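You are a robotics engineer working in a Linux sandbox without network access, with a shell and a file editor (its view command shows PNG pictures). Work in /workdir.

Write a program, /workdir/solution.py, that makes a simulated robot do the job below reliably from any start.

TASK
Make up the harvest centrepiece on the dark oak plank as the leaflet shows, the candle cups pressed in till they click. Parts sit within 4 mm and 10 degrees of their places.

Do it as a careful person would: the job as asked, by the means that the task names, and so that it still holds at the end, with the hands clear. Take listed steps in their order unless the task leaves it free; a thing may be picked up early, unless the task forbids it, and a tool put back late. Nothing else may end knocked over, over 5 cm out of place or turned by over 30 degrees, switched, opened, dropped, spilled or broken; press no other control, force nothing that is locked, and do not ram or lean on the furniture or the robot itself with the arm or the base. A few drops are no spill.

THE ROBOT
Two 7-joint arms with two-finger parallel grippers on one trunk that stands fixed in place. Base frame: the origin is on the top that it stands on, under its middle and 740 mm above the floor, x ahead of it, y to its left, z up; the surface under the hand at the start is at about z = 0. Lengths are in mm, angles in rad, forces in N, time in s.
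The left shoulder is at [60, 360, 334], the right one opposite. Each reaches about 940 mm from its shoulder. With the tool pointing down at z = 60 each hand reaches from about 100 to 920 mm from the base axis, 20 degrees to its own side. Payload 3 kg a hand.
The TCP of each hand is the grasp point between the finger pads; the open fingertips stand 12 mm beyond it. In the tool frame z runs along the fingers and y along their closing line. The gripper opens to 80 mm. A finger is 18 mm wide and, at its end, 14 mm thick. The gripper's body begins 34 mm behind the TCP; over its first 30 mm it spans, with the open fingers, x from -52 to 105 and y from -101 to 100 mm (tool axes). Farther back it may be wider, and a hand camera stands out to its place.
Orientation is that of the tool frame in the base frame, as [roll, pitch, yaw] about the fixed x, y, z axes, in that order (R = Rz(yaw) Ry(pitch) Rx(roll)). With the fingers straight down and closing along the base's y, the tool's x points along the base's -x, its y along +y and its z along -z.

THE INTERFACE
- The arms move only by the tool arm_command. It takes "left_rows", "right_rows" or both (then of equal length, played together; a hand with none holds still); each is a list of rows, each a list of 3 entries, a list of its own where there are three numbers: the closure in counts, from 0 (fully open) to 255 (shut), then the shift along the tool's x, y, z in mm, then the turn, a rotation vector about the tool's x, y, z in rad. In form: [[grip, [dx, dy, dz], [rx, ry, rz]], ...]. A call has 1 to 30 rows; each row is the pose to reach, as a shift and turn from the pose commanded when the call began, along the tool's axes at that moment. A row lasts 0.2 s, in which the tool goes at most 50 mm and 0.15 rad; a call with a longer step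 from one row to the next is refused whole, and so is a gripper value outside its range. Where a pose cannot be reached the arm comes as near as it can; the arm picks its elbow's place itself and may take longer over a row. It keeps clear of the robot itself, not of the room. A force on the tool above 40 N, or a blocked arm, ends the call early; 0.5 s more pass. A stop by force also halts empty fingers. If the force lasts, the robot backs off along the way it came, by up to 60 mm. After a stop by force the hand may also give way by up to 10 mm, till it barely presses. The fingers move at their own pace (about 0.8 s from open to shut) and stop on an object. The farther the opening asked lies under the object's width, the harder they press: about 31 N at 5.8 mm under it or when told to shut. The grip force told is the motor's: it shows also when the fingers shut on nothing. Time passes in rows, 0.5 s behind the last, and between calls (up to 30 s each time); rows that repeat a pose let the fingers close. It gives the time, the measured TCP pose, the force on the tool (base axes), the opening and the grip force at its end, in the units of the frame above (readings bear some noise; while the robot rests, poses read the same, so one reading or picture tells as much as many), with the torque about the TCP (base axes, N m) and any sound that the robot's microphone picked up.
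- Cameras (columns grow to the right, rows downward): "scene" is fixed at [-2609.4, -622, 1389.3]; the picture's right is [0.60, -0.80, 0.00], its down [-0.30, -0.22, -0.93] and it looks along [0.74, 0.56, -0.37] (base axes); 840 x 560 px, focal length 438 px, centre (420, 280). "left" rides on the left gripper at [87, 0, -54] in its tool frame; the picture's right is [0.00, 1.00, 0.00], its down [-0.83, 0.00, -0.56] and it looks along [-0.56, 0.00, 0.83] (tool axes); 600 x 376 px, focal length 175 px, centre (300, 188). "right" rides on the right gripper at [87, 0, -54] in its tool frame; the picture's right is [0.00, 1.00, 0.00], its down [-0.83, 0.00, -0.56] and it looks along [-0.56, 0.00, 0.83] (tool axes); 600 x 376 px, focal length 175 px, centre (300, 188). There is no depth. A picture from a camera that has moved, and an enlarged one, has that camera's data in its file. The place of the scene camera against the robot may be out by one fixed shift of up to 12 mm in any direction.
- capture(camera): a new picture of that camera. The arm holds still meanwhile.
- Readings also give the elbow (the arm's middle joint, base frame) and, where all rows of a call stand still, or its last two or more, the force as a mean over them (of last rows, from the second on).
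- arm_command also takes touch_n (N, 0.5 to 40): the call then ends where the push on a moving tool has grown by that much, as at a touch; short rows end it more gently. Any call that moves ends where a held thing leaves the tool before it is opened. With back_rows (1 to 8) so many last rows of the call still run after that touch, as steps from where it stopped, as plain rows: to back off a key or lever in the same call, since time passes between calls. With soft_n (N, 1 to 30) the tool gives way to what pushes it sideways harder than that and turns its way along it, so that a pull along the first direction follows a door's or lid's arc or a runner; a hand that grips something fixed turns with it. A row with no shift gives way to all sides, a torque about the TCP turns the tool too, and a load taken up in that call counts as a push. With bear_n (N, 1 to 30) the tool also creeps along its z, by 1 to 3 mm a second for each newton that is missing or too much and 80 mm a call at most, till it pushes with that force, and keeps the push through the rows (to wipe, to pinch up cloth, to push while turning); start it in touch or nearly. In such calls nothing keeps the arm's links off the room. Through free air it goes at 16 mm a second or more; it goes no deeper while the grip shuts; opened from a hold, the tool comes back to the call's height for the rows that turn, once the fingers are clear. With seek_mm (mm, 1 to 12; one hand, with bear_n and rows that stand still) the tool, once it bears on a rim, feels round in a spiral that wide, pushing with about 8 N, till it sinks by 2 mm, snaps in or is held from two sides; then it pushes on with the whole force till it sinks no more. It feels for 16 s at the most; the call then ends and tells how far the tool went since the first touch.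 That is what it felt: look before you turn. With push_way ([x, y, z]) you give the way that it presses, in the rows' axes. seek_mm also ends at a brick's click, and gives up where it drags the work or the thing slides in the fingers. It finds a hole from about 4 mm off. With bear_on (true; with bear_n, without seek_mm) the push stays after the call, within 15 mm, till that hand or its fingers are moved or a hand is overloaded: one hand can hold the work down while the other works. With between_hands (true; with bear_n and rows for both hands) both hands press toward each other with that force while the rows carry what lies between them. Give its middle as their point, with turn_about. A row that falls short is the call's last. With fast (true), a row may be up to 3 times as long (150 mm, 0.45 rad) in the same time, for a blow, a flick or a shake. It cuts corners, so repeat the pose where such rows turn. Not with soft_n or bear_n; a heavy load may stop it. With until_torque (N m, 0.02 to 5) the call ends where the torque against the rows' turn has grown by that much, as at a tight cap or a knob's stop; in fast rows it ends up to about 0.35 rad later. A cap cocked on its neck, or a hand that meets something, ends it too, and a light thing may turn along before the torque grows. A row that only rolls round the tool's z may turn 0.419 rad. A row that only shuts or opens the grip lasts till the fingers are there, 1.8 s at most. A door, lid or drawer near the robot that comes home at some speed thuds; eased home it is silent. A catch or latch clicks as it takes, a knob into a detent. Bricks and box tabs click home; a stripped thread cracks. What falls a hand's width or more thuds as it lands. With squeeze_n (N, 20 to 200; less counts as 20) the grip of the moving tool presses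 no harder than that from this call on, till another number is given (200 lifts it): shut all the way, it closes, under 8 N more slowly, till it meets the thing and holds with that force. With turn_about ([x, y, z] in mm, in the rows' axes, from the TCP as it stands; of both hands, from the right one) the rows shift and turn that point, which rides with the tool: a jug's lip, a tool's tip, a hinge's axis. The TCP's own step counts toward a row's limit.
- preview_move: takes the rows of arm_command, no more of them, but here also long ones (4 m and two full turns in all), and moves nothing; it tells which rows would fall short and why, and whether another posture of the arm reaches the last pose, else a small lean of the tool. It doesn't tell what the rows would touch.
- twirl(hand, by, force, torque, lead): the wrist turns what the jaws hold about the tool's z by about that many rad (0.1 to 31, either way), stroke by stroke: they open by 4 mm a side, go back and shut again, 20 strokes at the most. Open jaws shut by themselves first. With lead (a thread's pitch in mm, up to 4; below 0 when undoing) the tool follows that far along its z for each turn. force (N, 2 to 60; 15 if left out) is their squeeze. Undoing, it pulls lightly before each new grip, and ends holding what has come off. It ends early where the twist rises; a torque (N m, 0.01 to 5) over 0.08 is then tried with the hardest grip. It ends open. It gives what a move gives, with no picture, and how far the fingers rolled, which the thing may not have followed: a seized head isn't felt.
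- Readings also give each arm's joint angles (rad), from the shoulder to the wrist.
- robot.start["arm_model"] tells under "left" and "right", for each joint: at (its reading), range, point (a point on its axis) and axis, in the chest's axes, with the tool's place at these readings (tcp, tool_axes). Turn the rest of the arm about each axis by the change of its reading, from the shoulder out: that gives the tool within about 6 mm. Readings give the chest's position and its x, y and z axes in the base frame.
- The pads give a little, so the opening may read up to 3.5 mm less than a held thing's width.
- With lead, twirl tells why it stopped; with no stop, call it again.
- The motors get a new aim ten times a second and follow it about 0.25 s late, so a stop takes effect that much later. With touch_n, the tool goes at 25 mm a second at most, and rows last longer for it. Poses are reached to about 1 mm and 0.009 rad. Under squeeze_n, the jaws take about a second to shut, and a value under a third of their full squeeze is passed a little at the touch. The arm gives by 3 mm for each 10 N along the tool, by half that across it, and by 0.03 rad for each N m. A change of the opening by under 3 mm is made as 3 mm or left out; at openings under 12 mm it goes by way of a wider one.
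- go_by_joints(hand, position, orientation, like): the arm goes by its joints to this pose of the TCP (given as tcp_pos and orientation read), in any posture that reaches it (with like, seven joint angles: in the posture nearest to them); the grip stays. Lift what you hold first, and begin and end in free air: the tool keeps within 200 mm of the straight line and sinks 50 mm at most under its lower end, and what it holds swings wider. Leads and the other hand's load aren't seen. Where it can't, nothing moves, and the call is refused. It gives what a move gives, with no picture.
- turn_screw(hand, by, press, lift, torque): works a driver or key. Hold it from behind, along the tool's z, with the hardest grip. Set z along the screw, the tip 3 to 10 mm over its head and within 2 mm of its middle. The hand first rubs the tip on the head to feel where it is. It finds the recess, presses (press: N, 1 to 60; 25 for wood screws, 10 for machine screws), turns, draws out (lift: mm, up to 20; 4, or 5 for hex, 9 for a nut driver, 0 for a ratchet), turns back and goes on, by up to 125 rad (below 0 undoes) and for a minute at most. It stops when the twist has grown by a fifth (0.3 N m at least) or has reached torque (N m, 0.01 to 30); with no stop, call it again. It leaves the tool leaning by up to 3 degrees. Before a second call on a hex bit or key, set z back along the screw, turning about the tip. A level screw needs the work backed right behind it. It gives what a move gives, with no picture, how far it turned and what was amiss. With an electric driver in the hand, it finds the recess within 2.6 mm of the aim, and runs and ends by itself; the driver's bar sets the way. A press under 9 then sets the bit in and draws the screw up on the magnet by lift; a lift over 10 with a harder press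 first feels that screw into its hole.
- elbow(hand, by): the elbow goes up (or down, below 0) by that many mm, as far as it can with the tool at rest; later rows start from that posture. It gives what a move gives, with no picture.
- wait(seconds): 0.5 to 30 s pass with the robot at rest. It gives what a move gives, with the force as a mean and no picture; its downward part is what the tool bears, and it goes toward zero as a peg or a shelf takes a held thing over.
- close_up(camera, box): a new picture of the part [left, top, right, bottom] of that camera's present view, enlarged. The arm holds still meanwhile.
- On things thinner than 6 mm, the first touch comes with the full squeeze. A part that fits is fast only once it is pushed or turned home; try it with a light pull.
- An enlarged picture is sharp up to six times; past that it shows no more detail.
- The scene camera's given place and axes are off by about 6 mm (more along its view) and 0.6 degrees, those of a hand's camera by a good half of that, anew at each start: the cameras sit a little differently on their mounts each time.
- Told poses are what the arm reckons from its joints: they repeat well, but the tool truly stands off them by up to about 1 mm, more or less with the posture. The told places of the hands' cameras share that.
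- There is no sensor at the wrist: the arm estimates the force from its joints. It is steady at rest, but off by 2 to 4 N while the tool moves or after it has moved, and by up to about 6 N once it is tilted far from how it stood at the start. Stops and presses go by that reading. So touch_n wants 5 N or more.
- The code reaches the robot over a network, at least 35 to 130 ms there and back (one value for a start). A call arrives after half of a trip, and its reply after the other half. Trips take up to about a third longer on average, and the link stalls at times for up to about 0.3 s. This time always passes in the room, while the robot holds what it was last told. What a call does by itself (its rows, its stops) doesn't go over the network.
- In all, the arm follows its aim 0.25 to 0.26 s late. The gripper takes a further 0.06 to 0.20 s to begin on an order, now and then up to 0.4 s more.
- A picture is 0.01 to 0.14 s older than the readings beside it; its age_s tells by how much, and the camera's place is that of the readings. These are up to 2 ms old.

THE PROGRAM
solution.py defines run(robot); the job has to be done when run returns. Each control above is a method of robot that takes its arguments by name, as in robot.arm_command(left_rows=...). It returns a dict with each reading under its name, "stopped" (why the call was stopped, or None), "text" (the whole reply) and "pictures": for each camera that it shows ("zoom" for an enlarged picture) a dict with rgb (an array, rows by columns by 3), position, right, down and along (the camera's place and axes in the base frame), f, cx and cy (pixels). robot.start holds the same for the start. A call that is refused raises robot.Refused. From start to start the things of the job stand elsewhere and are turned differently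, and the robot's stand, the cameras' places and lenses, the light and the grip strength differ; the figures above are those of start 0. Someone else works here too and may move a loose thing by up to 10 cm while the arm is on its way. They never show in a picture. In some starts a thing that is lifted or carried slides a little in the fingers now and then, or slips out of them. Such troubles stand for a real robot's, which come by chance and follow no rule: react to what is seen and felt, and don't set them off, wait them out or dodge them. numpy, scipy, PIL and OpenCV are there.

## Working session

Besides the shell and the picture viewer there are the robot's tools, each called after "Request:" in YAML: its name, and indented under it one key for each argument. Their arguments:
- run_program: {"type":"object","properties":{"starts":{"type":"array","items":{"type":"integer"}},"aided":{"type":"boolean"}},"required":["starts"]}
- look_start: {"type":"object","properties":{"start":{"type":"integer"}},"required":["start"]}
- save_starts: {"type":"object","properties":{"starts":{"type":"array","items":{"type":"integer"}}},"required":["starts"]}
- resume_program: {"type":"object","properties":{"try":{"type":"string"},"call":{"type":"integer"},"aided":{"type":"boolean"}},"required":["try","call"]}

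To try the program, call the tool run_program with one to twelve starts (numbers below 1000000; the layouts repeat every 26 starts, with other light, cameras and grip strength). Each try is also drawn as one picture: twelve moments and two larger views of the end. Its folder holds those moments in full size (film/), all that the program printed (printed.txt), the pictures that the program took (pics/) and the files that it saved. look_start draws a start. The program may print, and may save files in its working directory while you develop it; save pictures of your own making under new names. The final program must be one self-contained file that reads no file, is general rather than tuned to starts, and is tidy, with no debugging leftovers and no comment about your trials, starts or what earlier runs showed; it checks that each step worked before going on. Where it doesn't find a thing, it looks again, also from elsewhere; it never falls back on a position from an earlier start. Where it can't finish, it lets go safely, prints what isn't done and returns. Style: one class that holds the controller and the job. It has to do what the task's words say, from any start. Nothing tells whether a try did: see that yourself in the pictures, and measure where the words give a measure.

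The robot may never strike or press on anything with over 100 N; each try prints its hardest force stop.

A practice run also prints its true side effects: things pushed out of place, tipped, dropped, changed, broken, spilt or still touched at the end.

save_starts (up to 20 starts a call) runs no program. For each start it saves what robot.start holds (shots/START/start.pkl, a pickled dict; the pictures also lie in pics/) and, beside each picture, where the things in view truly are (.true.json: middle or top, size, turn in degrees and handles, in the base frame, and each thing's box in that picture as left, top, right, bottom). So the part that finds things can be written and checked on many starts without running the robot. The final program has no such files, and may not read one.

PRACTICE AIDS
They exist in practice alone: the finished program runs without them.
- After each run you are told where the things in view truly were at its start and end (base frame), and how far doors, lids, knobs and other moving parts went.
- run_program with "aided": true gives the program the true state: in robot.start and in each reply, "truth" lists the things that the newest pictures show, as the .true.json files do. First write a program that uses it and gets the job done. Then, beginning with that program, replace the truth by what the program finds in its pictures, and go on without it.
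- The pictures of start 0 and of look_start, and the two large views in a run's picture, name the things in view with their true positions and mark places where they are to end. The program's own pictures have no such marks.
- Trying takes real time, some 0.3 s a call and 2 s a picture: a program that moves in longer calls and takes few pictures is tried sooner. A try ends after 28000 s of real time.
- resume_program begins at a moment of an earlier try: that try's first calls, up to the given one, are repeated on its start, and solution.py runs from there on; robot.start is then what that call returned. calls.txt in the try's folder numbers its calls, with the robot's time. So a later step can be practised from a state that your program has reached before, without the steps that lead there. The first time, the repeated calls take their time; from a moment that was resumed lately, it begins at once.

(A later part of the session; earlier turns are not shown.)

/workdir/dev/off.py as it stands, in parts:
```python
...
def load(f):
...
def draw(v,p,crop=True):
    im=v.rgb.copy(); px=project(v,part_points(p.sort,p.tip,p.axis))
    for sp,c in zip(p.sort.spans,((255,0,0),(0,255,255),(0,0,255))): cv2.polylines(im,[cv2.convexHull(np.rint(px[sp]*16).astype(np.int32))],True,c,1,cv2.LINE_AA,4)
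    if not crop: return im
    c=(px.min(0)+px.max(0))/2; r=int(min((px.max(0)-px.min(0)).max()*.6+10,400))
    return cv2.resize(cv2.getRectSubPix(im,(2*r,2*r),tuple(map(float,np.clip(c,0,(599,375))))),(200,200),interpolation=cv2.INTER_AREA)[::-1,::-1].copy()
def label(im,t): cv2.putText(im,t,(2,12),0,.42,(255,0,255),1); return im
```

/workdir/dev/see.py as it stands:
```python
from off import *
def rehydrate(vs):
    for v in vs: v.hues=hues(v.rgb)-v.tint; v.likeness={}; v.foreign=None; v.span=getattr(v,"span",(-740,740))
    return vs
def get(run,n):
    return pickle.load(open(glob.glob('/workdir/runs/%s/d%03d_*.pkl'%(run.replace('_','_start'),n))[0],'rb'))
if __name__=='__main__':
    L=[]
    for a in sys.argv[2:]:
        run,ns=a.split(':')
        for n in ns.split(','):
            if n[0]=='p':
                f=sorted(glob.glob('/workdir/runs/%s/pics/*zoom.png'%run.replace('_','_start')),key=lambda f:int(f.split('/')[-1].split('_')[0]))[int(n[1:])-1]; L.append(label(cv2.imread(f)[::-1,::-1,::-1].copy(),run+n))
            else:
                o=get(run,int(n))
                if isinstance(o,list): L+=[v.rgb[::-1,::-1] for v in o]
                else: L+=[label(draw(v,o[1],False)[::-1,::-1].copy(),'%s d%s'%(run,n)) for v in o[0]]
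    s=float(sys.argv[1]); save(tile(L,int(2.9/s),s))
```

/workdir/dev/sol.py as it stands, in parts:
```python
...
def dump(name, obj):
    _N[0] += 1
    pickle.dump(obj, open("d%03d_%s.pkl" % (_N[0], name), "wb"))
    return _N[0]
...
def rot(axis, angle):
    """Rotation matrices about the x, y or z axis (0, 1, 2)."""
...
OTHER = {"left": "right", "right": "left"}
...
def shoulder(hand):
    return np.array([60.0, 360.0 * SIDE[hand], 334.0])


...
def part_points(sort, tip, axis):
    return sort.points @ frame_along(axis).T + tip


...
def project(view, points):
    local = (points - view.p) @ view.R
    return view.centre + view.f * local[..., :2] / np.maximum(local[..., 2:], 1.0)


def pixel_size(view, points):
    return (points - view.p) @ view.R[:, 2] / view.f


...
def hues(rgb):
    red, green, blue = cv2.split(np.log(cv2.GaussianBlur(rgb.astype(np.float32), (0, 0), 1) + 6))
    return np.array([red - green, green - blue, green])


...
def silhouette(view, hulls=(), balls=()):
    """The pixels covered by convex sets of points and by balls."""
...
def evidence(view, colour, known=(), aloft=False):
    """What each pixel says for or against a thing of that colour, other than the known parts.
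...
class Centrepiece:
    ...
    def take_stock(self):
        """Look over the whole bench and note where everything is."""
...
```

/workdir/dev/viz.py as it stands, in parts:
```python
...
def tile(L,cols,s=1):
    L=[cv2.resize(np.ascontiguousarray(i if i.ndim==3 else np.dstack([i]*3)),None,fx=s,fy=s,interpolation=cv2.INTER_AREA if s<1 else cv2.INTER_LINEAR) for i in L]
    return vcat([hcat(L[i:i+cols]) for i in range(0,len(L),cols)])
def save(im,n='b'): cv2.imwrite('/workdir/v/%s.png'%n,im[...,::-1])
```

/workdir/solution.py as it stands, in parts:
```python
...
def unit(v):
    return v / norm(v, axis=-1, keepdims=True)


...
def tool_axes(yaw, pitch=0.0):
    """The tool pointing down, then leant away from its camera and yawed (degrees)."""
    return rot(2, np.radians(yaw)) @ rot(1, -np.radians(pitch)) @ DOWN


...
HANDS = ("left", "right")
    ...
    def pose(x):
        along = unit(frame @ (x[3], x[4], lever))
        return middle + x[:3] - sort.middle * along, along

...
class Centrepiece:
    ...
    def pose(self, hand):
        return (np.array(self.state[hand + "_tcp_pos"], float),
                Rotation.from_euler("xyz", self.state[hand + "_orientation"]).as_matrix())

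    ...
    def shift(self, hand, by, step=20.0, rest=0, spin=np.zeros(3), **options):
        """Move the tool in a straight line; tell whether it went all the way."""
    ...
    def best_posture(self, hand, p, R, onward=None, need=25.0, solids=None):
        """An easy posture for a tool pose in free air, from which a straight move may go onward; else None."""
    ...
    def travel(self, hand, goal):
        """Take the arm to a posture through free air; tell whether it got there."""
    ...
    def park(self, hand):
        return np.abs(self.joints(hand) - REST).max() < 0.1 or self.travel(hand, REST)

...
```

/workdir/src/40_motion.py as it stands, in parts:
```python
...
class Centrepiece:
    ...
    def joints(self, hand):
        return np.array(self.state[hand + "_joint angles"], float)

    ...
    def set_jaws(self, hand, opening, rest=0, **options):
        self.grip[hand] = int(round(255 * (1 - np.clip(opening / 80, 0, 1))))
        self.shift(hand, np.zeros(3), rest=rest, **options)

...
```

View /workdir/v/b.png

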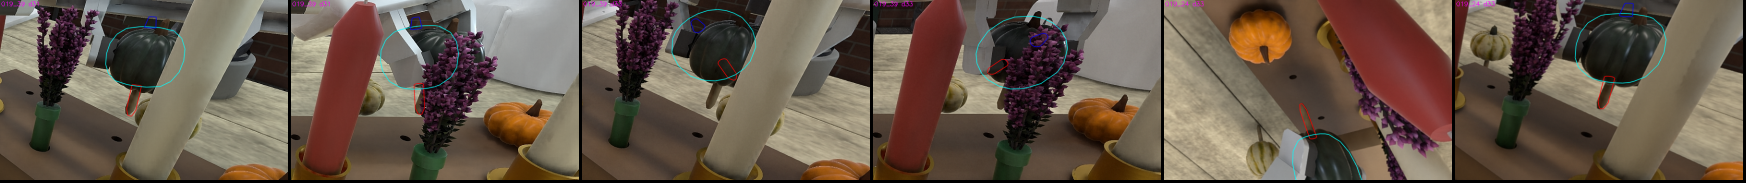

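```bash
cd /workdir/dev && cat off.py viz.py | head -70; cat > t_gr.py <<'E'
from see import *
L=[]
for run in sorted(glob.glob('/workdir/runs/01[89]_start*')):
    for f in sorted(glob.glob(run+'/d*_hold.pkl')):
        vs,p=pickle.load(open(f,'rb'))
        if p.sort.name!='green gourd': continue
        rehydrate(vs)
        for v in vs[:2]:
            m=silhouette(v,[part_points(p.sort,p.tip,p.axis)[p.sort.spans[1]]])&(v.hues[2]<-0.6)
            if m.sum()>100: print(run[-11:],f[-13:-9],v.tint.ravel().round(2),np.percentile(v.hues[:,m],(15,50,85),axis=1).T.round(2).tolist(), round(p.fit,2))
            e=evidence(v,'green',(),True); L+=[v.rgb[::-1,::-1].copy(),np.dstack([((e+1)*127).astype(np.uint8)]*3)[::-1,::-1].copy()]
        break
save(tile(L,8,.36))
E
python3 t_gr.py
```

```text
import os; os.environ['OMP_NUM_THREADS']='1'; os.environ['OPENBLAS_NUM_THREADS']='1'
from sol import *; from viz import *
import glob
cv2.setNumThreads(1)
SORTS={s.name:s for s in [CUP,POSY,TALL,SHORT]+GOURDS}
def load(f):
    d=pickle.load(open(f,'rb')); n=len(d['S'])//2
    tint={h:np.median(hues(d['S'][i].rgb),(1,2),keepdims=True) for h,i in (('left',n-1),('right',-1))}
    B={};paper=[]
    for t in d['T']:
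        nm=t['name'].replace('oak ',''); ce=np.array(t['centre']); a=np.radians(t['yaw'])
        if nm in BOARDS: B[nm]=np.array([ce[0],ce[1],a])
        elif 'leaflet' in nm: a+=np.pi/2; d['leaflet']=np.array([ce[0]-96*np.cos(a),ce[1]-96*np.sin(a),a]); paper=leaflet_solids(d['leaflet'])
    d['B']=B
    for v in d['S']+d['C']+[v for _,vs in d['V'] for v in vs]:
        v.hues=hues(v.rgb)-tint[v.hand]; v.likeness={}; v.boards=[board_solid(*x) for x in B.items()]; v.paper=paper
        v.robot=np.vstack([link_balls(h,REST)[:6] for h in HANDS])
    return d
def draw(v,p,crop=True):
    im=v.rgb.copy(); px=project(v,part_points(p.sort,p.tip,p.axis))
    for sp,c in zip(p.sort.spans,((255,0,0),(0,255,255),(0,0,255))): cv2.polylines(im,[cv2.convexHull(np.rint(px[sp]*16).astype(np.int32))],True,c,1,cv2.LINE_AA,4)
    if not crop: return im
    c=(px.min(0)+px.max(0))/2; r=int(min((px.max(0)-px.min(0)).max()*.6+10,400))
    return cv2.resize(cv2.getRectSubPix(im,(2*r,2*r),tuple(map(float,np.clip(c,0,(599,375))))),(200,200),interpolation=cv2.INTER_AREA)[::-1,::-1].copy()
def label(im,t): cv2.putText(im,t,(2,12),0,.42,(255,0,255),1); return im
import numpy as np, cv2
def hcat(L):
    h=max(i.shape[0] for i in L); return np.hstack([np.pad(i,((0,h-i.shape[0]),(0,3),(0,0))) for i in L])
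def vcat(L):
    w=max(i.shape[1] for i in L); return np.vstack([np.pad(i,((0,3),(0,w-i.shape[1]),(0,0))) for i in L])
def tile(L,cols,s=1):
    L=[cv2.resize(np.ascontiguousarray(i if i.ndim==3 else np.dstack([i]*3)),None,fx=s,fy=s,interpolation=cv2.INTER_AREA if s<1 else cv2.INTER_LINEAR) for i in L]
    return vcat([hcat(L[i:i+cols]) for i in range(0,len(L),cols)])
def save(im,n='b'): cv2.imwrite('/workdir/v/%s.png'%n,im[...,::-1])
018_start29 d040 [0.05 0.15 5.06] [[-0.14, -0.03, 0.49], [-0.5, -0.11, 0.1], [-1.82, -1.42, -1.07]] 0.08
018_start29 d040 [0.05 0.15 5.06] [[-0.15, -0.09, 0.04], [-0.13, -0.03, 0.14], [-1.58, -1.3, -1.02]] 0.08
019_start24 d033 [0.08 0.19 4.91] [[-0.19, -0.13, -0.05], [-0.15, -0.03, 0.05], [-1.35, -1.1, -0.85]] -0.02
019_start24 d033 [0.08 0.19 4.91] [[-0.17, -0.08, 0.05], [-0.12, -0.02, 0.13], [-1.65, -1.3, -0.9]] -0.02
019_start33 d033 [0.05 0.18 4.98] [[-0.2, -0.15, -0.07], [-0.14, -0.09, 0.04], [-1.5, -1.16, -0.96]] 0.14
019_start33 d033 [0.05 0.18 4.98] [[-0.16, -0.09, 0.03], [-0.12, -0.02, 0.14], [-1.68, -1.35, -1.1]] 0.14
019_start39 d031 [0.02 0.15 5.1 ] [[-0.16, -0.1, 0.03], [-0.11, -0.02, 0.11], [-1.67, -1.32, -0.95]] -0.24
019_start39 d031 [0.02 0.15 5.1 ] [[-0.14, 0.28, 0.68], [-0.61, -0.26, -0.1], [-2.06, -1.33, -0.89]] -0.24
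019_start46 d036 [0.05 0.25 4.91] [[-0.2, -0.16, -0.1], [-0.15, -0.11, -0.05], [-1.54, -1.22, -0.92]] 0.02
019_start48 d036 [0.07 0.17 4.95] [[-0.17, -0.1, -0.01], [-0.18, -0.09, 0.04], [-1.36, -1.09, -0.75]] 0.16
019_start48 d036 [0.07 0.17 4.95] [[-0.16, -0.1, -0.0], [-0.16, -0.11, 0.1], [-1.74, -1.42, -1.13]] 0.16
019_start49 d032 [-0.03  0.11  5.03] [[-0.25, -0.19, -0.12], [-0.11, -0.03, 0.04], [-1.15, -0.96, -0.73]] 0.19
019_start49 d032 [-0.03  0.11  5.03] [[-0.22, -0.16, -0.07], [-0.14, -0.06, 0.04], [-1.3, -1.01, -0.76]] 0.19
```

View /workdir/v/b.png

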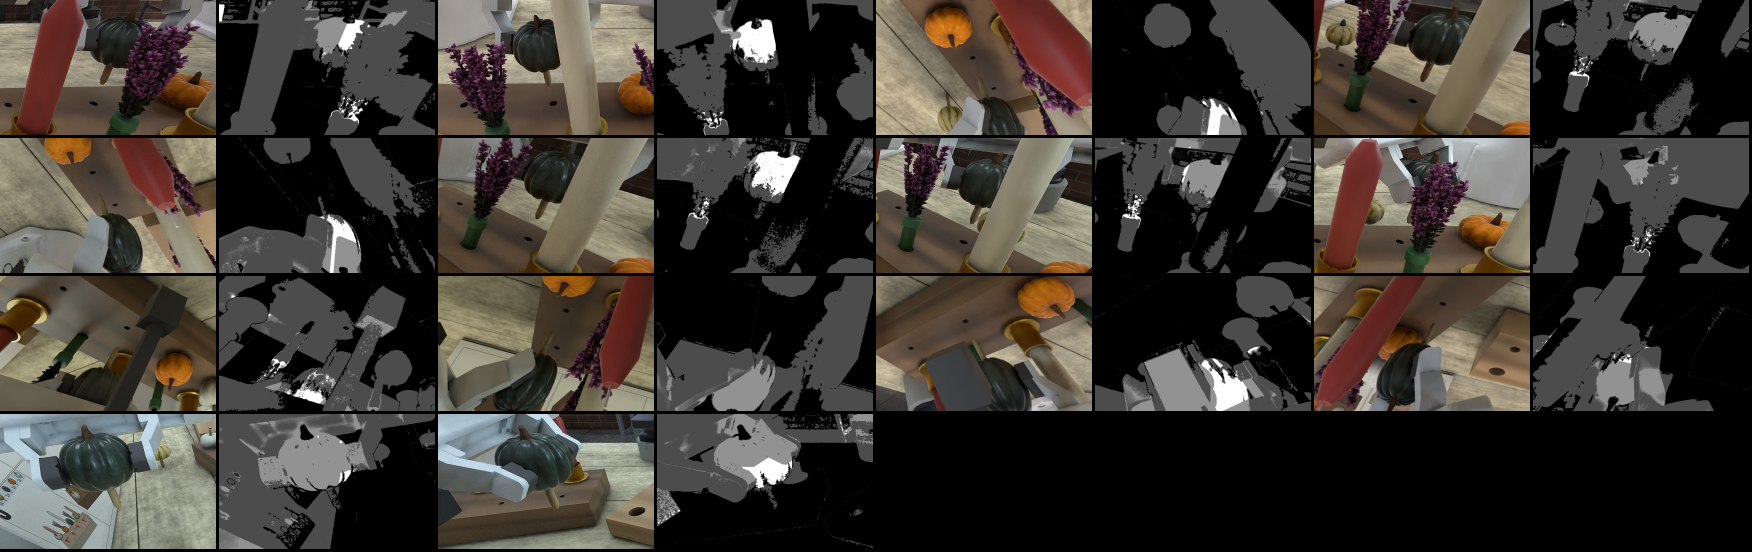

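```bash
cd /workdir/dev && cat > t_gr.py <<'E'
from see import *
L=[]
for run in sorted(glob.glob('/workdir/runs/01[89]_start*')):
    for f in sorted(glob.glob(run+'/d*_hold.pkl')):
        vs,p=pickle.load(open(f,'rb'))
        if p.sort.family!='gourd': continue
        rehydrate(vs); o=[]
        for v in vs[:2]:
            m=silhouette(v,[part_points(p.sort,p.tip,p.axis)[p.sort.spans[0]]])&~silhouette(v,[part_points(p.sort,p.tip,p.axis)[p.sort.spans[1]]])
            e=evidence(v,'pick',(),True); o.append(e[m].mean() if m.any() else -9)
            c=tuple(map(float,np.clip(project(v,p.tip+12*p.axis),0,(599,375)))); r=int(2*26/pixel_size(v,p.tip))
            for im in (v.rgb,draw(SimpleNamespace(**{**vars(v),'rgb':np.dstack([((e+1)*127).astype(np.uint8)]*3)}),p,False)):
                L.append(cv2.resize(cv2.getRectSubPix(im,(r,r),c),(100,100),interpolation=cv2.INTER_AREA)[::-1,::-1].copy())
            label(L[-2],run[-2:]+f[-12:-9]); label(L[-1],'%.2f'%o[-1])
save(tile(L,16,1))
E
python3 t_gr.py
```

```text
(no output)
```

View /workdir/v/b.png

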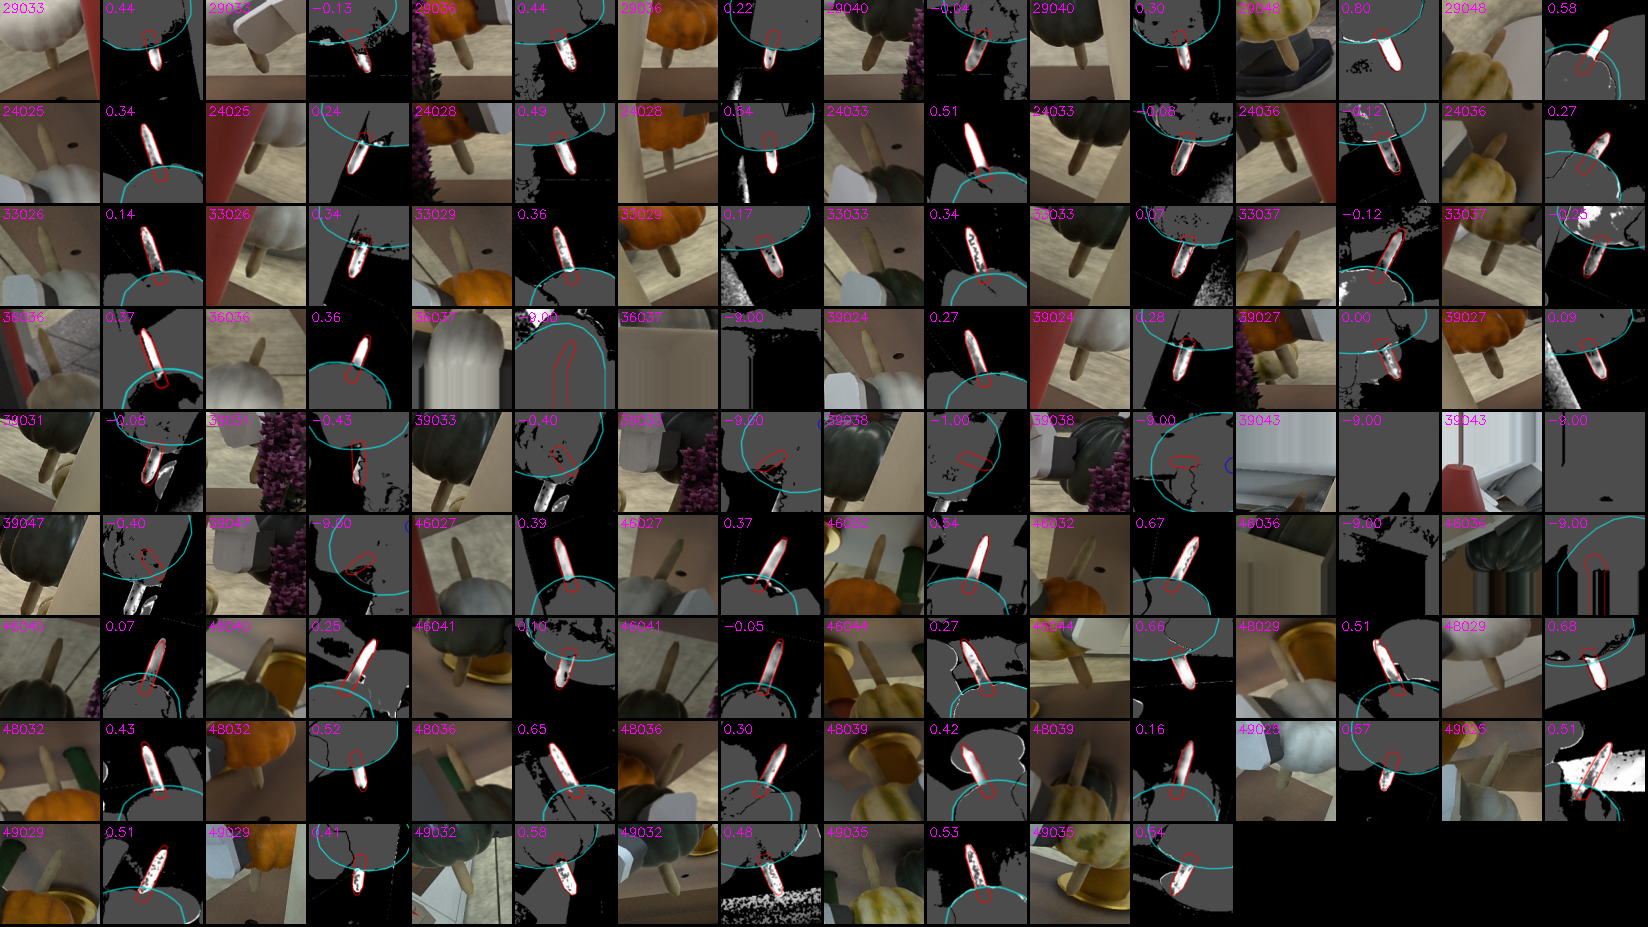

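```bash
cd /workdir && grep -n "===== striped" runs/019_start24/log.txt; awk '$2>1423 && $2<1560' runs/019_start24/calls.txt | awk '{printf "%s:%s:%s ", $1,$2,substr($4,1,4)}'; cp solution.py /tmp/sol_keep.py; printf 'def run(robot):\n    r = robot.wait(seconds=0.5)\n    print(r["right_tcp_pos"], r["right_opening"], r["right_ft_force"], r["right_ft_torque"])\n' > solution.py
```

```text
226:[1363] ===== striped gourd 8 t 1538.1 cpu 149.37
753:1423.1:arm_ 754:1425.0:go_b 755:1426.5:go_b 756:1428.0:go_b 757:1429.2:wait 758:1429.3:clos 759:1431.2:go_b 760:1434.5:go_b 761:1435.7:wait 762:1435.8:clos 763:1438.1:go_b 764:1440.8:go_b 765:1441.9:wait 766:1442.0:clos 767:1446.4:go_b 768:1449.7:go_b 769:1452.8:arm_ 770:1455.1:go_b 771:1457.7:go_b 772:1459.8:go_b 773:1462.0:arm_ 774:1463.2:wait 775:1463.3:clos 776:1464.4:arm_ 777:1469.6:arm_ 778:1471.8:arm_ 779:1473.7:arm_ 780:1475.3:arm_ 781:1479.1:go_b 782:1481.9:arm_ 783:1484.4:go_b 784:1485.6:wait 785:1485.7:clos 786:1489.7:go_b 787:1490.7:go_b 788:1491.9:wait 789:1492.0:clos 790:1494.0:arm_ 791:1495.4:arm_ 792:1496.4:arm_ 793:1502.7:arm_ 794:1503.8:wait 795:1505.3:arm_ 796:1506.7:arm_ 797:1508.2:arm_ 798:1510.1:arm_ 799:1511.5:arm_ 800:1513.0:arm_ 801:1514.5:arm_ 802:1516.1:arm_ 803:1518.0:arm_ 804:1519.2:arm_ 805:1522.0:go_b 806:1523.6:go_b 807:1526.8:go_b 808:1529.3:go_b 809:1530.5:wait 810:1530.6:clos 811:1535.8:go_b 812:1537.0:go_b 813:1538.1:wait 814:1538.3:clos 815:1539.7:go_b 816:1541.9:go_b 817:1543.0:go_b 818:1544.2:wait 819:1544.3:clos 820:1547.2:go_b 821:1548.2:go_b 822:1549.3:wait 823:1549.4:clos 824:1554.9:go_b 825:1556.8:go_b 826:1558.8:go_b 827:1559.9:wait 
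```

Request:
resume_program:
  try: "019_start24"
  call: 792

```text
start 24: the program ran to its end; ended at 1498 s after 1 calls; force stops 1, the hardest at 45 N; side effects: cp green is still touched; picture: runs/020_start24/film.png
truly, at the start (base frame, mm): oak plank middle [332.0, 126.0, 23.0], turned -90.0 degrees; short candle middle [404.0, 455.0, 63.0], turned -113.0 degrees; tall candle middle [433.0, 525.0, 83.0], turned -113.0 degrees; short candle middle [376.0, 386.0, 63.0], turned -113.0 degrees; white gourd middle [293.0, -386.0, 30.0], turned 141.0 degrees; orange gourd middle [208.0, -8.0, 28.0], turned 17.0 degrees; green gourd middle [460.0, -242.0, 28.0], turned -22.0 degrees; striped gourd middle [206.0, -80.0, 31.0], turned 24.0 degrees; heather posy middle [463.0, -120.0, 14.0], turned 16.0 degrees; heather posy middle [129.0, -125.0, 14.0], turned 138.0 degrees; candle cup middle [229.0, 426.0, 21.0], turned -22.0 degrees; candle cup middle [188.0, 171.0, 21.0], turned -127.0 degrees; candle cup middle [456.0, 165.0, 21.0], turned -163.0 degrees; centrepiece leaflet middle [638.0, 10.0, 133.0], turned -94.0 degrees; candle block middle [372.0, 469.0, 17.0], turned -113.0 degrees; gourd block middle [325.0, -235.0, 17.0], turned -90.0 degrees
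truly, at the end (base frame, mm): oak plank middle [332.0, 126.0, 23.0], turned -89.0 degrees; short candle middle [362.0, -5.0, 107.0], turned -73.0 degrees; tall candle middle [360.0, 125.0, 127.0], turned 158.0 degrees; short candle middle [360.0, 256.0, 107.0], turned -122.0 degrees; white gourd middle [301.0, 251.0, 53.0], turned 61.0 degrees; orange gourd middle [302.0, 167.0, 51.0], turned 58.0 degrees; green gourd middle [303.0, 87.0, 82.0], turned 174.0 degrees; striped gourd middle [206.0, -80.0, 31.0], turned 24.0 degrees; heather posy middle [360.0, 191.0, 81.0], turned -71.0 degrees; heather posy middle [357.0, 58.0, 81.0], turned 95.0 degrees; candle cup middle [361.0, -4.0, 51.0], turned -33.0 degrees; candle cup middle [360.0, 126.0, 51.0], turned 123.0 degrees; candle cup middle [359.0, 256.0, 51.0], turned 5.0 degrees; centrepiece leaflet middle [638.0, 10.0, 133.0], turned -94.0 degrees; gourd block middle [325.0, -235.0, 17.0], turned -90.0 degrees; candle block middle [372.0, 469.0, 17.0], turned -113.0 degrees
[302.1, 88.1, 89.4] 42.4 [-1.8, 0.2, 0.5] [-0.02, -0.36, 0.11]
```

Request:
resume_program:
  try: "019_start24"
  call: 799

```text
start 24: the program ran to its end; ended at 1513 s after 1 calls; force stops 0; side effects: cp green broken; cp green is still touched; picture: runs/021_start24/film.png
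truly, at the start (base frame, mm): oak plank middle [332.0, 126.0, 23.0], turned -90.0 degrees; short candle middle [404.0, 455.0, 63.0], turned -113.0 degrees; tall candle middle [433.0, 525.0, 83.0], turned -113.0 degrees; short candle middle [376.0, 386.0, 63.0], turned -113.0 degrees; white gourd middle [293.0, -386.0, 30.0], turned 141.0 degrees; orange gourd middle [208.0, -8.0, 28.0], turned 17.0 degrees; green gourd middle [460.0, -242.0, 28.0], turned -22.0 degrees; striped gourd middle [206.0, -80.0, 31.0], turned 24.0 degrees; heather posy middle [463.0, -120.0, 14.0], turned 16.0 degrees; heather posy middle [129.0, -125.0, 14.0], turned 138.0 degrees; candle cup middle [229.0, 426.0, 21.0], turned -22.0 degrees; candle cup middle [188.0, 171.0, 21.0], turned -127.0 degrees; candle cup middle [456.0, 165.0, 21.0], turned -163.0 degrees; centrepiece leaflet middle [638.0, 10.0, 133.0], turned -94.0 degrees; candle block middle [372.0, 469.0, 17.0], turned -113.0 degrees; gourd block middle [325.0, -235.0, 17.0], turned -90.0 degrees
truly, at the end (base frame, mm): oak plank middle [332.0, 126.0, 23.0], turned -89.0 degrees; short candle middle [362.0, -4.0, 107.0], turned -73.0 degrees; tall candle middle [360.0, 125.0, 127.0], turned 158.0 degrees; short candle middle [360.0, 256.0, 107.0], turned -122.0 degrees; white gourd middle [301.0, 251.0, 53.0], turned 61.0 degrees; orange gourd middle [302.0, 167.0, 51.0], turned 58.0 degrees; green gourd middle [303.0, 87.0, 60.0], turned 174.0 degrees; striped gourd middle [206.0, -80.0, 31.0], turned 24.0 degrees; heather posy middle [360.0, 192.0, 81.0], turned -71.0 degrees; heather posy middle [357.0, 58.0, 81.0], turned 95.0 degrees; candle cup middle [361.0, -4.0, 51.0], turned -33.0 degrees; candle cup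 middle [360.0, 126.0, 51.0], turned 123.0 degrees; candle cup middle [359.0, 256.0, 51.0], turned 5.0 degrees; centrepiece leaflet middle [638.0, 10.0, 133.0], turned -94.0 degrees; gourd block middle [325.0, -235.0, 17.0], turned -90.0 degrees; candle block middle [372.0, 469.0, 17.0], turned -113.0 degrees
[302.3, 87.8, 67.4] 39.3 [-2.3, -0.9, 11.3] [-0.07, -0.3, 0.07]
```

Request:
resume_program:
  try: "019_start24"
  call: 797

```text
start 24: the program ran to its end; ended at 1509 s after 1 calls; force stops 0; side effects: cp green is still touched; picture: runs/022_start24/film.png
truly, at the start (base frame, mm): oak plank middle [332.0, 126.0, 23.0], turned -90.0 degrees; short candle middle [404.0, 455.0, 63.0], turned -113.0 degrees; tall candle middle [433.0, 525.0, 83.0], turned -113.0 degrees; short candle middle [376.0, 386.0, 63.0], turned -113.0 degrees; white gourd middle [293.0, -386.0, 30.0], turned 141.0 degrees; orange gourd middle [208.0, -8.0, 28.0], turned 17.0 degrees; green gourd middle [460.0, -242.0, 28.0], turned -22.0 degrees; striped gourd middle [206.0, -80.0, 31.0], turned 24.0 degrees; heather posy middle [463.0, -120.0, 14.0], turned 16.0 degrees; heather posy middle [129.0, -125.0, 14.0], turned 138.0 degrees; candle cup middle [229.0, 426.0, 21.0], turned -22.0 degrees; candle cup middle [188.0, 171.0, 21.0], turned -127.0 degrees; candle cup middle [456.0, 165.0, 21.0], turned -163.0 degrees; centrepiece leaflet middle [638.0, 10.0, 133.0], turned -94.0 degrees; candle block middle [372.0, 469.0, 17.0], turned -113.0 degrees; gourd block middle [325.0, -235.0, 17.0], turned -90.0 degrees
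truly, at the end (base frame, mm): oak plank middle [332.0, 126.0, 23.0], turned -89.0 degrees; short candle middle [362.0, -4.0, 107.0], turned -73.0 degrees; tall candle middle [360.0, 125.0, 127.0], turned 158.0 degrees; short candle middle [360.0, 256.0, 107.0], turned -122.0 degrees; white gourd middle [301.0, 251.0, 53.0], turned 61.0 degrees; orange gourd middle [302.0, 167.0, 51.0], turned 58.0 degrees; green gourd middle [303.0, 87.0, 61.0], turned 174.0 degrees; striped gourd middle [206.0, -80.0, 31.0], turned 24.0 degrees; heather posy middle [360.0, 191.0, 81.0], turned -71.0 degrees; heather posy middle [357.0, 58.0, 81.0], turned 95.0 degrees; candle cup middle [361.0, -4.0, 51.0], turned -33.0 degrees; candle cup middle [360.0, 126.0, 51.0], turned 123.0 degrees; candle cup middle [359.0, 256.0, 51.0], turned 5.0 degrees; centrepiece leaflet middle [638.0, 10.0, 133.0], turned -94.0 degrees; gourd block middle [325.0, -235.0, 17.0], turned -90.0 degrees; candle block middle [372.0, 469.0, 17.0], turned -113.0 degrees
[302.4, 87.9, 68.5] 40.3 [-1.9, -0.8, 8.1] [-0.1, -0.29, 0.07]
```

```bash
cd /workdir && for r in 018_29 019_24 019_33 019_39 019_46 019_48 019_49; do sh dev/lg.sh $r | awk '/=====/{n=$3" "$4} /^measured/{m=$0} /^ push/{if (n !~ /cup/) print "'$r'", n, $0}' ; done | cut -c1-150
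```

```text
018_29 heather posy  push 1.6/-1 0.5/-0 0.6/3 0.7/8
018_29 heather posy  push 2.8/-1 1.9/-1 0.1/-1 0.1/2 0.1/6
018_29 tall candle  push 4.3/2 4.3/5 4.3/7 4.3/9 4.0/13
018_29 short candle  push 1.9/0 1.9/3
018_29 short candle  push 2.1/1 1.0/1 -0.1/1 -0.1/4
018_29 white gourd  push 2.6/2 1.2/1 0.8/4
018_29 orange gourd  push 2.3/-0 1.0/0 -0.1/1 -1.1/1 -1.2/8
018_29 green gourd  push 2.2/1 0.6/1 -0.2/2 -0.2/6
018_29 striped gourd  push 1.5/0 0.5/2 -0.4/1 -1.3/1 -2.2/3 -2.2/15
019_24 heather posy  push 2.1/0 2.0/4
019_24 heather posy  push 1.9/-1 0.7/-0 0.7/3
019_24 tall candle  push 2.1/-1 1.4/1 1.4/5
019_24 short candle  push 1.9/1 1.3/3 1.3/5
019_24 short candle  push 1.9/-0 1.5/1 1.4/5
019_24 white gourd  push 2.4/2(4) 0.9/0 0.1/1 0.1/4(4)
019_24 orange gourd  push 1.6/-1 0.8/-0 -0.2/1 -0.2/3 -0.2/5
019_24 green gourd  push 6.3/-0 6.1/3 5.8/5 5.2/8 4.4/9 4.1/12 2.7/12
019_24 striped gourd  push 2.0/1 0.9/1 -0.8/0 -1.1/3
019_33 heather posy  push 1.6/2 1.1/4
019_33 heather posy  push 1.8/0 0.8/0 0.5/3 0.5/8
019_33 tall candle  push 2.0/2 2.0/5 2.0/8 1.9/10
019_33 short candle  push 2.4/-0 1.4/-1 1.0/3
019_33 short candle  push 2.5/-0 1.0/-1 0.7/2 0.7/6
019_33 white gourd  push 2.2/4 0.9/2 0.4/4
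019_33 orange gourd  push 2.2/2 0.6/0 0.1/4
019_33 green gourd  push 2.9/2 2.6/6(3) 2.1/9 1.7/10
019_33 striped gourd  push 2.1/2 1.0/2 -0.1/2 -1.3/4
019_39 heather posy  push 2.7/1 2.7/6 2.6/9 2.6/11(3) 2.6/14
019_39 heather posy  push 2.6/1 1.9/5
019_39 tall candle  push 2.1/-1 1.3/0 1.3/6
019_39 short candle  push 2.4/-1 1.5/-2 1.2/2 0.9/6
019_39 short candle  push 2.2/-0 1.3/1 0.2/0 -0.1/4
019_39 white gourd  push 1.6/-0 0.6/0 0.2/2 0.2/5
019_39 orange gourd  push 2.0/0 0.7/-0 -0.5/-0 -0.7/3 -0.7/6
019_46 heather posy  push 2.4/3 0.9/3 -0.2/2 -0.3/5
019_46 heather posy  push 1.8/1 0.7/1 0.7/5
019_46 tall candle  push 2.0/1 1.0/3 1.0/5
019_46 short candle  push 1.9/-0 1.1/1 0.8/10
019_46 short candle  push 2.0/1 0.8/1 0.8/4
019_46 white gourd  push 2.0/1 1.2/1 -0.2/1 -0.2/4
019_46 orange gourd  push 2.2/1 1.2/0 0.2/2 0.2/9
019_46 green gourd  push 9.7/1 9.6/4 9.3/6 9.1/8 7.8/9 7.5/10 6.6/10 6.3/12
019_46 green gourd  push 1.9/1 0.9/1 -0.3/1 -0.3/4
019_46 striped gourd  push 2.5/1 1.4/1 0.3/1 -0.1/5
019_48 heather posy  push 2.6/-0 1.6/-1 1.3/3
019_48 heather posy  push 2.5/2 1.1/1 0.6/3 0.7/7
019_48 tall candle  push 2.1/1 1.1/1 -0.0/1 -0.0/4
019_48 short candle  push 2.0/-1 0.9/-2 0.2/0 0.1/5
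019_48 short candle  push 2.6/0 2.6/4 2.4/8 2.3/11 2.2/14
019_48 white gourd  push 5.2/0 5.1/3 4.8/5 4.3/8(3) 1.4/5
019_48 orange gourd  push 2.7/-0 1.3/-2 0.3/-2 -0.8/-0 -1.2/3 -1.2/6(4)
019_48 green gourd  push 2.5/1 1.2/1 0.7/2 0.7/7
019_48 striped gourd  push 2.5/1 2.3/2 0.9/4
019_49 heather posy  push 2.5/-1 1.1/-1 -0.0/3 -0.0/8
019_49 heather posy  push 2.1/-0 1.1/0 -0.0/-1 -1.2/0 -1.3/8
019_49 tall candle  push 2.7/0 1.7/1 1.5/4
019_49 short candle  push 2.4/0 1.4/1 1.4/4
019_49 short candle  push 2.1/0 1.2/2 1.2/4
019_49 white gourd  push 2.2/1 1.2/1 0.5/6
019_49 orange gourd  push 2.3/-1 1.2/-2 0.3/-2 -0.8/-3 -0.9/1 -0.9/5
019_49 green gourd  push 1.5/-0 0.5/1 0.5/6
019_49 striped gourd  push 1.5/-0 0.6/1 0.6/4
```

```bash
cd /workdir && cp /tmp/sol_keep.py solution.py && cd dev && cat t_plan.py t_why.py; ls; ls ..; grep -h SHORT ../runs/01[789]*/log.txt | sed 's/ \+/ /g' | cut -c1-170 | awk '!s[$3 $12 $13]++' | head -30
```

```text
from off import *
import sol
from multiprocessing import Pool
sol.dbg=lambda *a:None
FITS=pickle.load(open('fits_all.pkl','rb'))
def mock():
    st={}
    for h in HANDS:
        p,R=joint_frames(h,REST)[-1]; st.update({h+'_tcp_pos':p,h+'_orientation':roll_pitch_yaw(R),h+'_joint angles':REST,h+'_opening':80.})
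    return Centrepiece(SimpleNamespace(start=st))
def desc(b): return 'NONE' if not b else '%s%.0f/l%.0f/a%.0f'%(b.hand[0].upper(),b.cost,degrees_between(b.moves[0].R[:,2],-Z),np.degrees(np.arctan2(b.hold.axis[0],-b.hold.axis[2])))
def one(f):
    d=load(f); c=mock(); c.boards=d['B']; c.leaflet=d['leaflet']; c.span=bench_span(d['S'])
    c.loose=[SimpleNamespace(sort=SORTS[p.sort.name],tip=p.tip,axis=p.axis) for p,g,_ in FITS if g==f]+[upright(s,t) for s,t in zip((TALL,SHORT,SHORT),on_board(c.boards['candle block'],CANDLE_SOCKETS))]
    o=f[5:7]; t0=time.time()
    for s,h in sum(STEPS,[]):
        seat=c.seat(s,h); part=min([p for p in c.loose if p.sort is s],key=lambda p:norm(p.tip-seat.tip))
        t1=time.time(); g=c.plan_grasp(part,h)
        if not g or not g.direct or g.cost>9: o+=' %s%.0f:%s%s(%.0fs)'%(s.name[:3],degrees_between(part.axis,Z),'' if not g or g.direct else '>',show(g),time.time()-t1)
        c.loose=[p for p in c.loose if p is not part]; c.placed[s.name,h]=seat
    return o+' %.0fs'%(time.time()-t0)
if __name__=='__main__':
    for r in Pool(2).map(one,sorted(glob.glob('data_*.pkl'))): print(r)
from t_plan import *
def setup(n,upto):
    f='data_%d.pkl'%n; d=load(f); c=mock(); c.boards=d['B']; c.leaflet=d['leaflet']; c.span=bench_span(d['S'])
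    c.loose=[SimpleNamespace(sort=SORTS[p.sort.name],tip=p.tip,axis=p.axis) for p,g,_ in FITS if g==f]+[upright(s,t) for s,t in zip((TALL,SHORT,SHORT),on_board(c.boards['candle block'],CANDLE_SOCKETS))]
    for k,(s,h) in enumerate(sum(STEPS,[])):
        seat=c.seat(s,h); part=min([p for p in c.loose if p.sort is s],key=lambda p:norm(p.tip-seat.tip))
        if k==upto: return c,part,seat,d
        c.loose=[p for p in c.loose if p is not part]; c.placed[s.name,h]=seat
if __name__=='__main__':
  import collections
  for n,k in ((12,5),(12,3),(12,8),(24,2),(24,3),(33,1),(33,9),(36,0),(44,0),(44,3),(48,3)):
    c,part,seat,d=setup(n,k); sol.dbg=lambda *a:print('   ',*a)
    cnt=collections.Counter(); bp=c.best_posture
    def spy(hand,p,R,onward=None,need=25,parked=False):
        r=bp(hand,p,R,onward,need,parked); why='ok'
        if not r:
            q=postures(hand,p,R); why='noIK'
            if len(q):
                q=q[np.argsort(awkwardness(hand,q))[:45]]; S=c.obstacles(); other=c.arm_balls(OTHER[hand],REST)
                links=link_balls(hand,q); tool=carried(c.tool_balls(hand),*joint_frames(hand,q)[-1]); mv=np.concatenate([links[:,6:],tool],1)
                G=np.array([clearance(tool,S),clearance(links[:,6:],S),clearance(mv,MAST)-5,gap_between(mv,other)-15,gap_between(mv[:,13:],links[:,:9])-5,gap_between(tool,links[:,15:19])+15])
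                b=G.min(0).argmax(); why=['tool','links','mast','other','self','wrist'][G[:,b].argmin()] if G[:,b].min()<need else 'onward'
        cnt[hand[0],'pick' if need==8 else 'place',why]+=1; return r
    c.best_posture=spy
    print(n,part.sort.name,part.tip,seat.tip,c.boards['plank'],c.leaflet); c.plan_grasp(part,[seat]); print('   ',dict(cnt))
base.py
build.sh
cases.pkl
collect.py
data_12.pkl
data_24.pkl
data_29.pkl
data_33.pkl
data_36.pkl
data_39.pkl
data_44.pkl
data_46.pkl
data_48.pkl
data_49.pkl
dbg.py
ed.py
ex.py
exp1.py
exp2.py
exp3.py
fits.pkl
fits_all.pkl
kin.py
leaf.py
lg.sh
mont.py
off.py
order.py
rect.py
see.py
show.py
sol.py
sol0.py
t2.py
t3.py
t_12.py
t_col.py
t_fit.py
t_gr.py
t_holes.py
t_m.py
t_pick.py
t_plan.py
t_prof.py
t_prof2.py
t_ref.py
t_survey.py
t_tall.py
t_watch.py
t_why.py
viz.py
dev
pics
runs
shots
solution.py
src
start0
truths.txt
v
[ 334] SHORT right [ 0.62 0.04 -54.91] [-0.02 0.26 31.81] own 436.0 other 34.07 62.09 plinth 35.77 mast 60.0 joint 0.55
[ 335] SHORT right [ 0.02 -0.26 -31.81] [-0.12 0.26 30.61] own 436.3 other 34.08 63.16 plinth 35.68 mast 60.0 joint 0.55
[1573] SHORT left [ 0. 0. -41.17] [ 0.1 -0.1 32.07] own 419.3 other 18.97 38.65 plinth 20.58 mast 60.0 joint 0.74
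[1575] SHORT left [ -0.1 0.1 -32.07] [ 0.1 -0.1 32.07] own 419.44 other 18.94 38.65 plinth 20.55 mast 60.0 joint 0.74
[1630] SHORT left [ 1.53 -0.32 -52.51] [-0.63 0.32 29.11] own 421.5 other 20.13 87.49 plinth 21.67 mast 60.0 joint 0.75
[1630] SHORT left [ 0.63 -0.32 -29.11] [-0.53 0.22 29.31] own 421.53 other 20.1 87.48 plinth 21.66 mast 60.0 joint 0.75
[1631] SHORT left [ 0.53 -0.22 -29.31] [-0.53 0.22 29.31] own 421.59 other 20.12 87.48 plinth 21.67 mast 60.0 joint 0.75
[1632] SHORT left [ 0.53 -0.22 -29.31] [-0.53 0.22 29.31] own 421.48 other 20.15 87.48 plinth 21.72 mast 60.0 joint 0.75
[1263] SHORT right [ 0. 0. 30.] [-1.6 1.5 -3.6] own 349.33 other 401.93 416.68 plinth 60.0 mast 60.0 joint 0.82
[1195] SHORT left [ -0.97 -0.14 -24.74] [ 0.97 -0.16 20.74] own 415.19 other 38.96 42.89 plinth 41.4 mast 60.0 joint 0.82
[1197] SHORT left [ -0.97 0.16 -25.74] [ 0.97 -0.06 25.74] own 415.11 other 39.03 42.89 plinth 41.48 mast 60.0 joint 0.82
[1658] SHORT right [ 0. 0. 41.07] [-0.1 -0.4 -5.27] own 374.02 other 72.77 41.54 plinth 60.0 mast 60.0 joint 0.7
[ 222] SHORT left [-2.37 12.65 43.12] [ 0.07 1.65 -5.02] own 497.34 other 49.15 60.02 plinth 51.13 mast 60.0 joint 0.83
```

```bash
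cd /workdir && cat dev/build.sh dev/dbg.py && cat > dev/probe.py <<'E'


def run(robot):
    c = Centrepiece(robot)
    for hand in HANDS:
        c.shift(hand, Z * max(400 - c.pose(hand)[0][2], 0), step=40)
    for hand in HANDS:
        c.park(hand)
    hand = "left"
    b = c.best_posture(hand, np.array([330., -150, 300]), tool_axes(0))
    c.travel(hand, b.q)
    p, R = c.pose(hand)
    for yaw, pitch in ((0, 0), (-60, 0), (60, 20), (-90, -30)):
        R2 = tool_axes(yaw, pitch)
        spin = Rotation.from_matrix(R.T @ R2).as_rotvec()
        rows = [[100, (R.T @ (np.array([60, -360, 100]) + d * unit(np.array([0.6, 1, 0])) - p)).tolist(), spin.tolist()] for d in np.linspace(290, 90, 21)]
        t = time.time()
        r = robot.preview_move(left_rows=rows)
        print(yaw, pitch, time.time() - t, {k: v for k, v in r.items() if k != "pictures"})
E
sh dev/build.sh dev/probe.py; tail -3 solution.py
```

```text
cd /workdir; cat dev/dbg.py src/*.py > solution.py; cp solution.py dev/sol.py; for f in "$@"; do cat $f >> solution.py; done
import os; os.environ["OPENBLAS_NUM_THREADS"]="1"
import sys, time, pickle
import numpy as np
np.set_printoptions(precision=2, suppress=True, linewidth=200)
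_T0 = time.time(); _N = [0]
def dbg(*a):
    print("[%4d]" % (time.time() - _T0), *[round(float(v), 2) if isinstance(v, (float, np.floating)) else v for v in a], file=open("log.txt", "a"), flush=True)
def dump(name, obj):
    _N[0] += 1
    pickle.dump(obj, open("d%03d_%s.pkl" % (_N[0], name), "wb"))
    return _N[0]
def slim(views):
    from types import SimpleNamespace
    return [SimpleNamespace(**{**vars(v), 'hues': None, 'likeness': {}, 'plain': None, 'foreign': None, 'tint': (hues(v.rgb) - v.hues)[:, :1, :1].copy()}) for v in views]
def show(b):
    return 'NONE' if not b else '%s%.0f/l%s/a%.0f/s%.0f/h%.1f/o%.0f' % (b.hand[0].upper(), b.cost, ','.join('%.0f' % degrees_between(m.R[:, 2], -Z) for m in b.moves), np.degrees(np.arctan2(b.hold.axis[0], -b.hold.axis[2])), np.degrees(np.arcsin(b.hold.axis[1])), b.hold.cost, b.moves[0].opening - b.hold.width) + "/w%.0f" % b.hold.width
        t = time.time()
        r = robot.preview_move(left_rows=rows)
        print(yaw, pitch, time.time() - t, {k: v for k, v in r.items() if k != "pictures"})
```

Request:
run_program:
  starts: [36]

```text
start 36: the program ran to its end; ended at 15 s after 11 calls; force stops 0; side effects: none; picture: runs/023_start36/film.png
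truly, at the start (base frame, mm): oak plank middle [248.0, -129.0, 23.0], turned 19.0 degrees; tall candle middle [252.0, 195.0, 83.0], turned -108.0 degrees; short candle middle [206.0, 52.0, 63.0], turned -108.0 degrees; white gourd middle [281.0, -628.0, 23.0], turned 55.0 degrees; orange gourd middle [224.0, -365.0, 28.0], turned -83.0 degrees; green gourd middle [640.0, -520.0, 28.0], turned -134.0 degrees; striped gourd middle [434.0, -330.0, 31.0], turned 117.0 degrees; heather posy middle [391.0, -633.0, 14.0], turned 148.0 degrees; heather posy middle [576.0, -406.0, 14.0], turned -57.0 degrees; candle cup middle [320.0, 392.0, 21.0], turned -177.0 degrees; candle cup middle [359.0, 50.0, 21.0], turned 105.0 degrees; centrepiece leaflet middle [585.0, 14.0, 133.0], turned -78.0 degrees; gourd block middle [325.0, -435.0, 17.0], turned -90.0 degrees
truly, at the end (base frame, mm): oak plank middle [248.0, -129.0, 23.0], turned 19.0 degrees; short candle middle [229.0, 124.0, 63.0], turned -108.0 degrees; tall candle middle [252.0, 195.0, 83.0], turned -108.0 degrees; short candle middle [206.0, 52.0, 63.0], turned -108.0 degrees; white gourd middle [281.0, -628.0, 23.0], turned 55.0 degrees; orange gourd middle [224.0, -365.0, 28.0], turned -83.0 degrees; green gourd middle [640.0, -520.0, 28.0], turned -134.0 degrees; striped gourd middle [434.0, -330.0, 31.0], turned 117.0 degrees; heather posy middle [391.0, -633.0, 14.0], turned 148.0 degrees; heather posy middle [576.0, -406.0, 14.0], turned -57.0 degrees; candle cup middle [320.0, 392.0, 21.0], turned -177.0 degrees; candle cup middle [359.0, 50.0, 21.0], turned 105.0 degrees; centrepiece leaflet middle [585.0, 14.0, 133.0], turned -78.0 degrees; gourd block middle [325.0, -435.0, 17.0], turned -90.0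 degrees; candle block middle [196.0, 134.0, 17.0], turned -108.0 degrees
0 0 0.5633354187011719 {'stopped': None, 'text': 'left hand would fall short: row 11, 12, 13, 14, 15, 16, 17, 18, 19, 20, 21 (row 11: the arm would meet the other arm; short by 5.0 mm and 0.0 rad; no clear posture reaches the last pose from here)', 'left hand would fall short': 'row 11, 12, 13, 14, 15, 16, 17, 18, 19, 20, 21 (row 11: the arm would meet the other arm; short by 5.0 mm and 0.0 rad; no clear posture reaches the last pose from here)'}
-60 0 0.3328592777252197 {'stopped': None, 'text': 'left hand would fall short: row 11, 12, 13, 14, 15, 16, 17, 18, 19, 20, 21 (row 11: the arm would meet the other arm; short by 5.0 mm and 0.0 rad; no clear posture reaches the last pose from here)', 'left hand would fall short': 'row 11, 12, 13, 14, 15, 16, 17, 18, 19, 20, 21 (row 11: the arm would meet the other arm; short by 5.0 mm and 0.0 rad; no clear posture reaches the last pose from here)'}
60 20 0.38336777687072754 {'stopped': None, 'text': "left hand would fall short: row 2, 3, 4, 5, 6, 7, 8, 9, 10, 11, 12, 13, 14, 15, 16, 17, 18, 19, 20, 21 (row 2: the arm would meet the robot's body; short by 9.0 mm and 0.0 rad; no clear posture reaches the last pose from here)", 'left hand would fall short': "row 2, 3, 4, 5, 6, 7, 8, 9, 10, 11, 12, 13, 14, 15, 16, 17, 18, 19, 20, 21 (row 2: the arm would meet the robot's body; short by 9.0 mm and 0.0 rad; no clear posture reaches the last pose from here)"}
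-90 -30 0.41790771484375 {'stopped': None, 'text': 'left hand would fall short: row 2, 3, 4, 5, 6, 7, 8, 9, 10, 11, 12, 13, 14, 15, 16, 17, 18, 19, 20, 21 (row 2: the arm would meet the other arm; short by 6.0 mm and 0.0 rad; no clear posture reaches the last pose from here)', 'left hand would fall short': 'row 2, 3, 4, 5, 6, 7, 8, 9, 10, 11, 12, 13, 14, 15, 16, 17, 18, 19, 20, 21 (row 2: the arm would meet the other arm; short by 6.0 mm and 0.0 rad; no clear posture reaches the last pose from here)'}
```

```bash
cd /workdir && cat > dev/probe.py <<'E'


def run(robot):
    import re
    c = Centrepiece(robot)
    for hand in HANDS:
        c.shift(hand, Z * max(400 - c.pose(hand)[0][2], 0), step=40)
    c.take_stock()
    rng = np.random.default_rng(int(abs(c.boards["plank"][1])))
    data = []
    for hand in HANDS:
        c.park(OTHER[hand]); c.park(hand)
        c.set_jaws(hand, 44)
        for kind in ("other", "own", "mast"):
            centre = {"other": shoulder(OTHER[hand]), "own": shoulder(hand), "mast": np.zeros(3)}[kind] * (1, 1, 0)
            done = 0
            for _ in range(600):
                if done >= (12 if kind != "mast" else 8):
                    break
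                way = rot(2, rng.uniform(-1.5, 1.5)) @ X
                yaw, pitch = rng.uniform(-180, 180), rng.uniform(-60, 60)
                R = tool_axes(yaw, pitch)
                p = centre + rng.uniform(200, 300) * way + 230 * Z
                b = c.best_posture(hand, p, R, need=30)
                if not b or b.cost > 4 or not c.travel(hand, b.q):
                    continue
                done += 1
                p, R = c.pose(hand)
                for k in range(7):
                    low = p * (1, 1, 0) + rng.uniform(20, 170) * Z
                    aim = centre + low[2] * Z + rng.uniform(-70, 70) * np.cross(way, Z)
                    for fine in range(2):
                        line = np.linspace(low, aim, 30) if not fine else np.vstack([low, np.linspace(line[n - 2], line[n - 1], 6)])
                        try:
                            text = robot.preview_move(**{hand + "_rows": [[c.grip[hand], (R.T @ (x - p)).tolist(), [0, 0, 0]] for x in line]})["text"]
                        except robot.Refused as e:
                            text = str(e)
                        m = re.search(r"\(row (\d+): ([^;]*); short by ([\d.]+) mm and ([\d.]+)", text)
                        if not m or int(m[1]) < 2:
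                            break
                        n = int(m[1])
                        data.append(dict(hand=hand, kind=kind, q=c.joints(hand), qo=c.joints(OTHER[hand]), p0=p, low=low, R=R, at=line[n - 1] - float(m[3]) * unit(aim - low), why=m[2], rad=float(m[4]), fine=fine))
                        break
        pickle.dump(data, open("probe.pkl", "wb"))
E
sh dev/build.sh dev/probe.py
```

```text
(no output)
```

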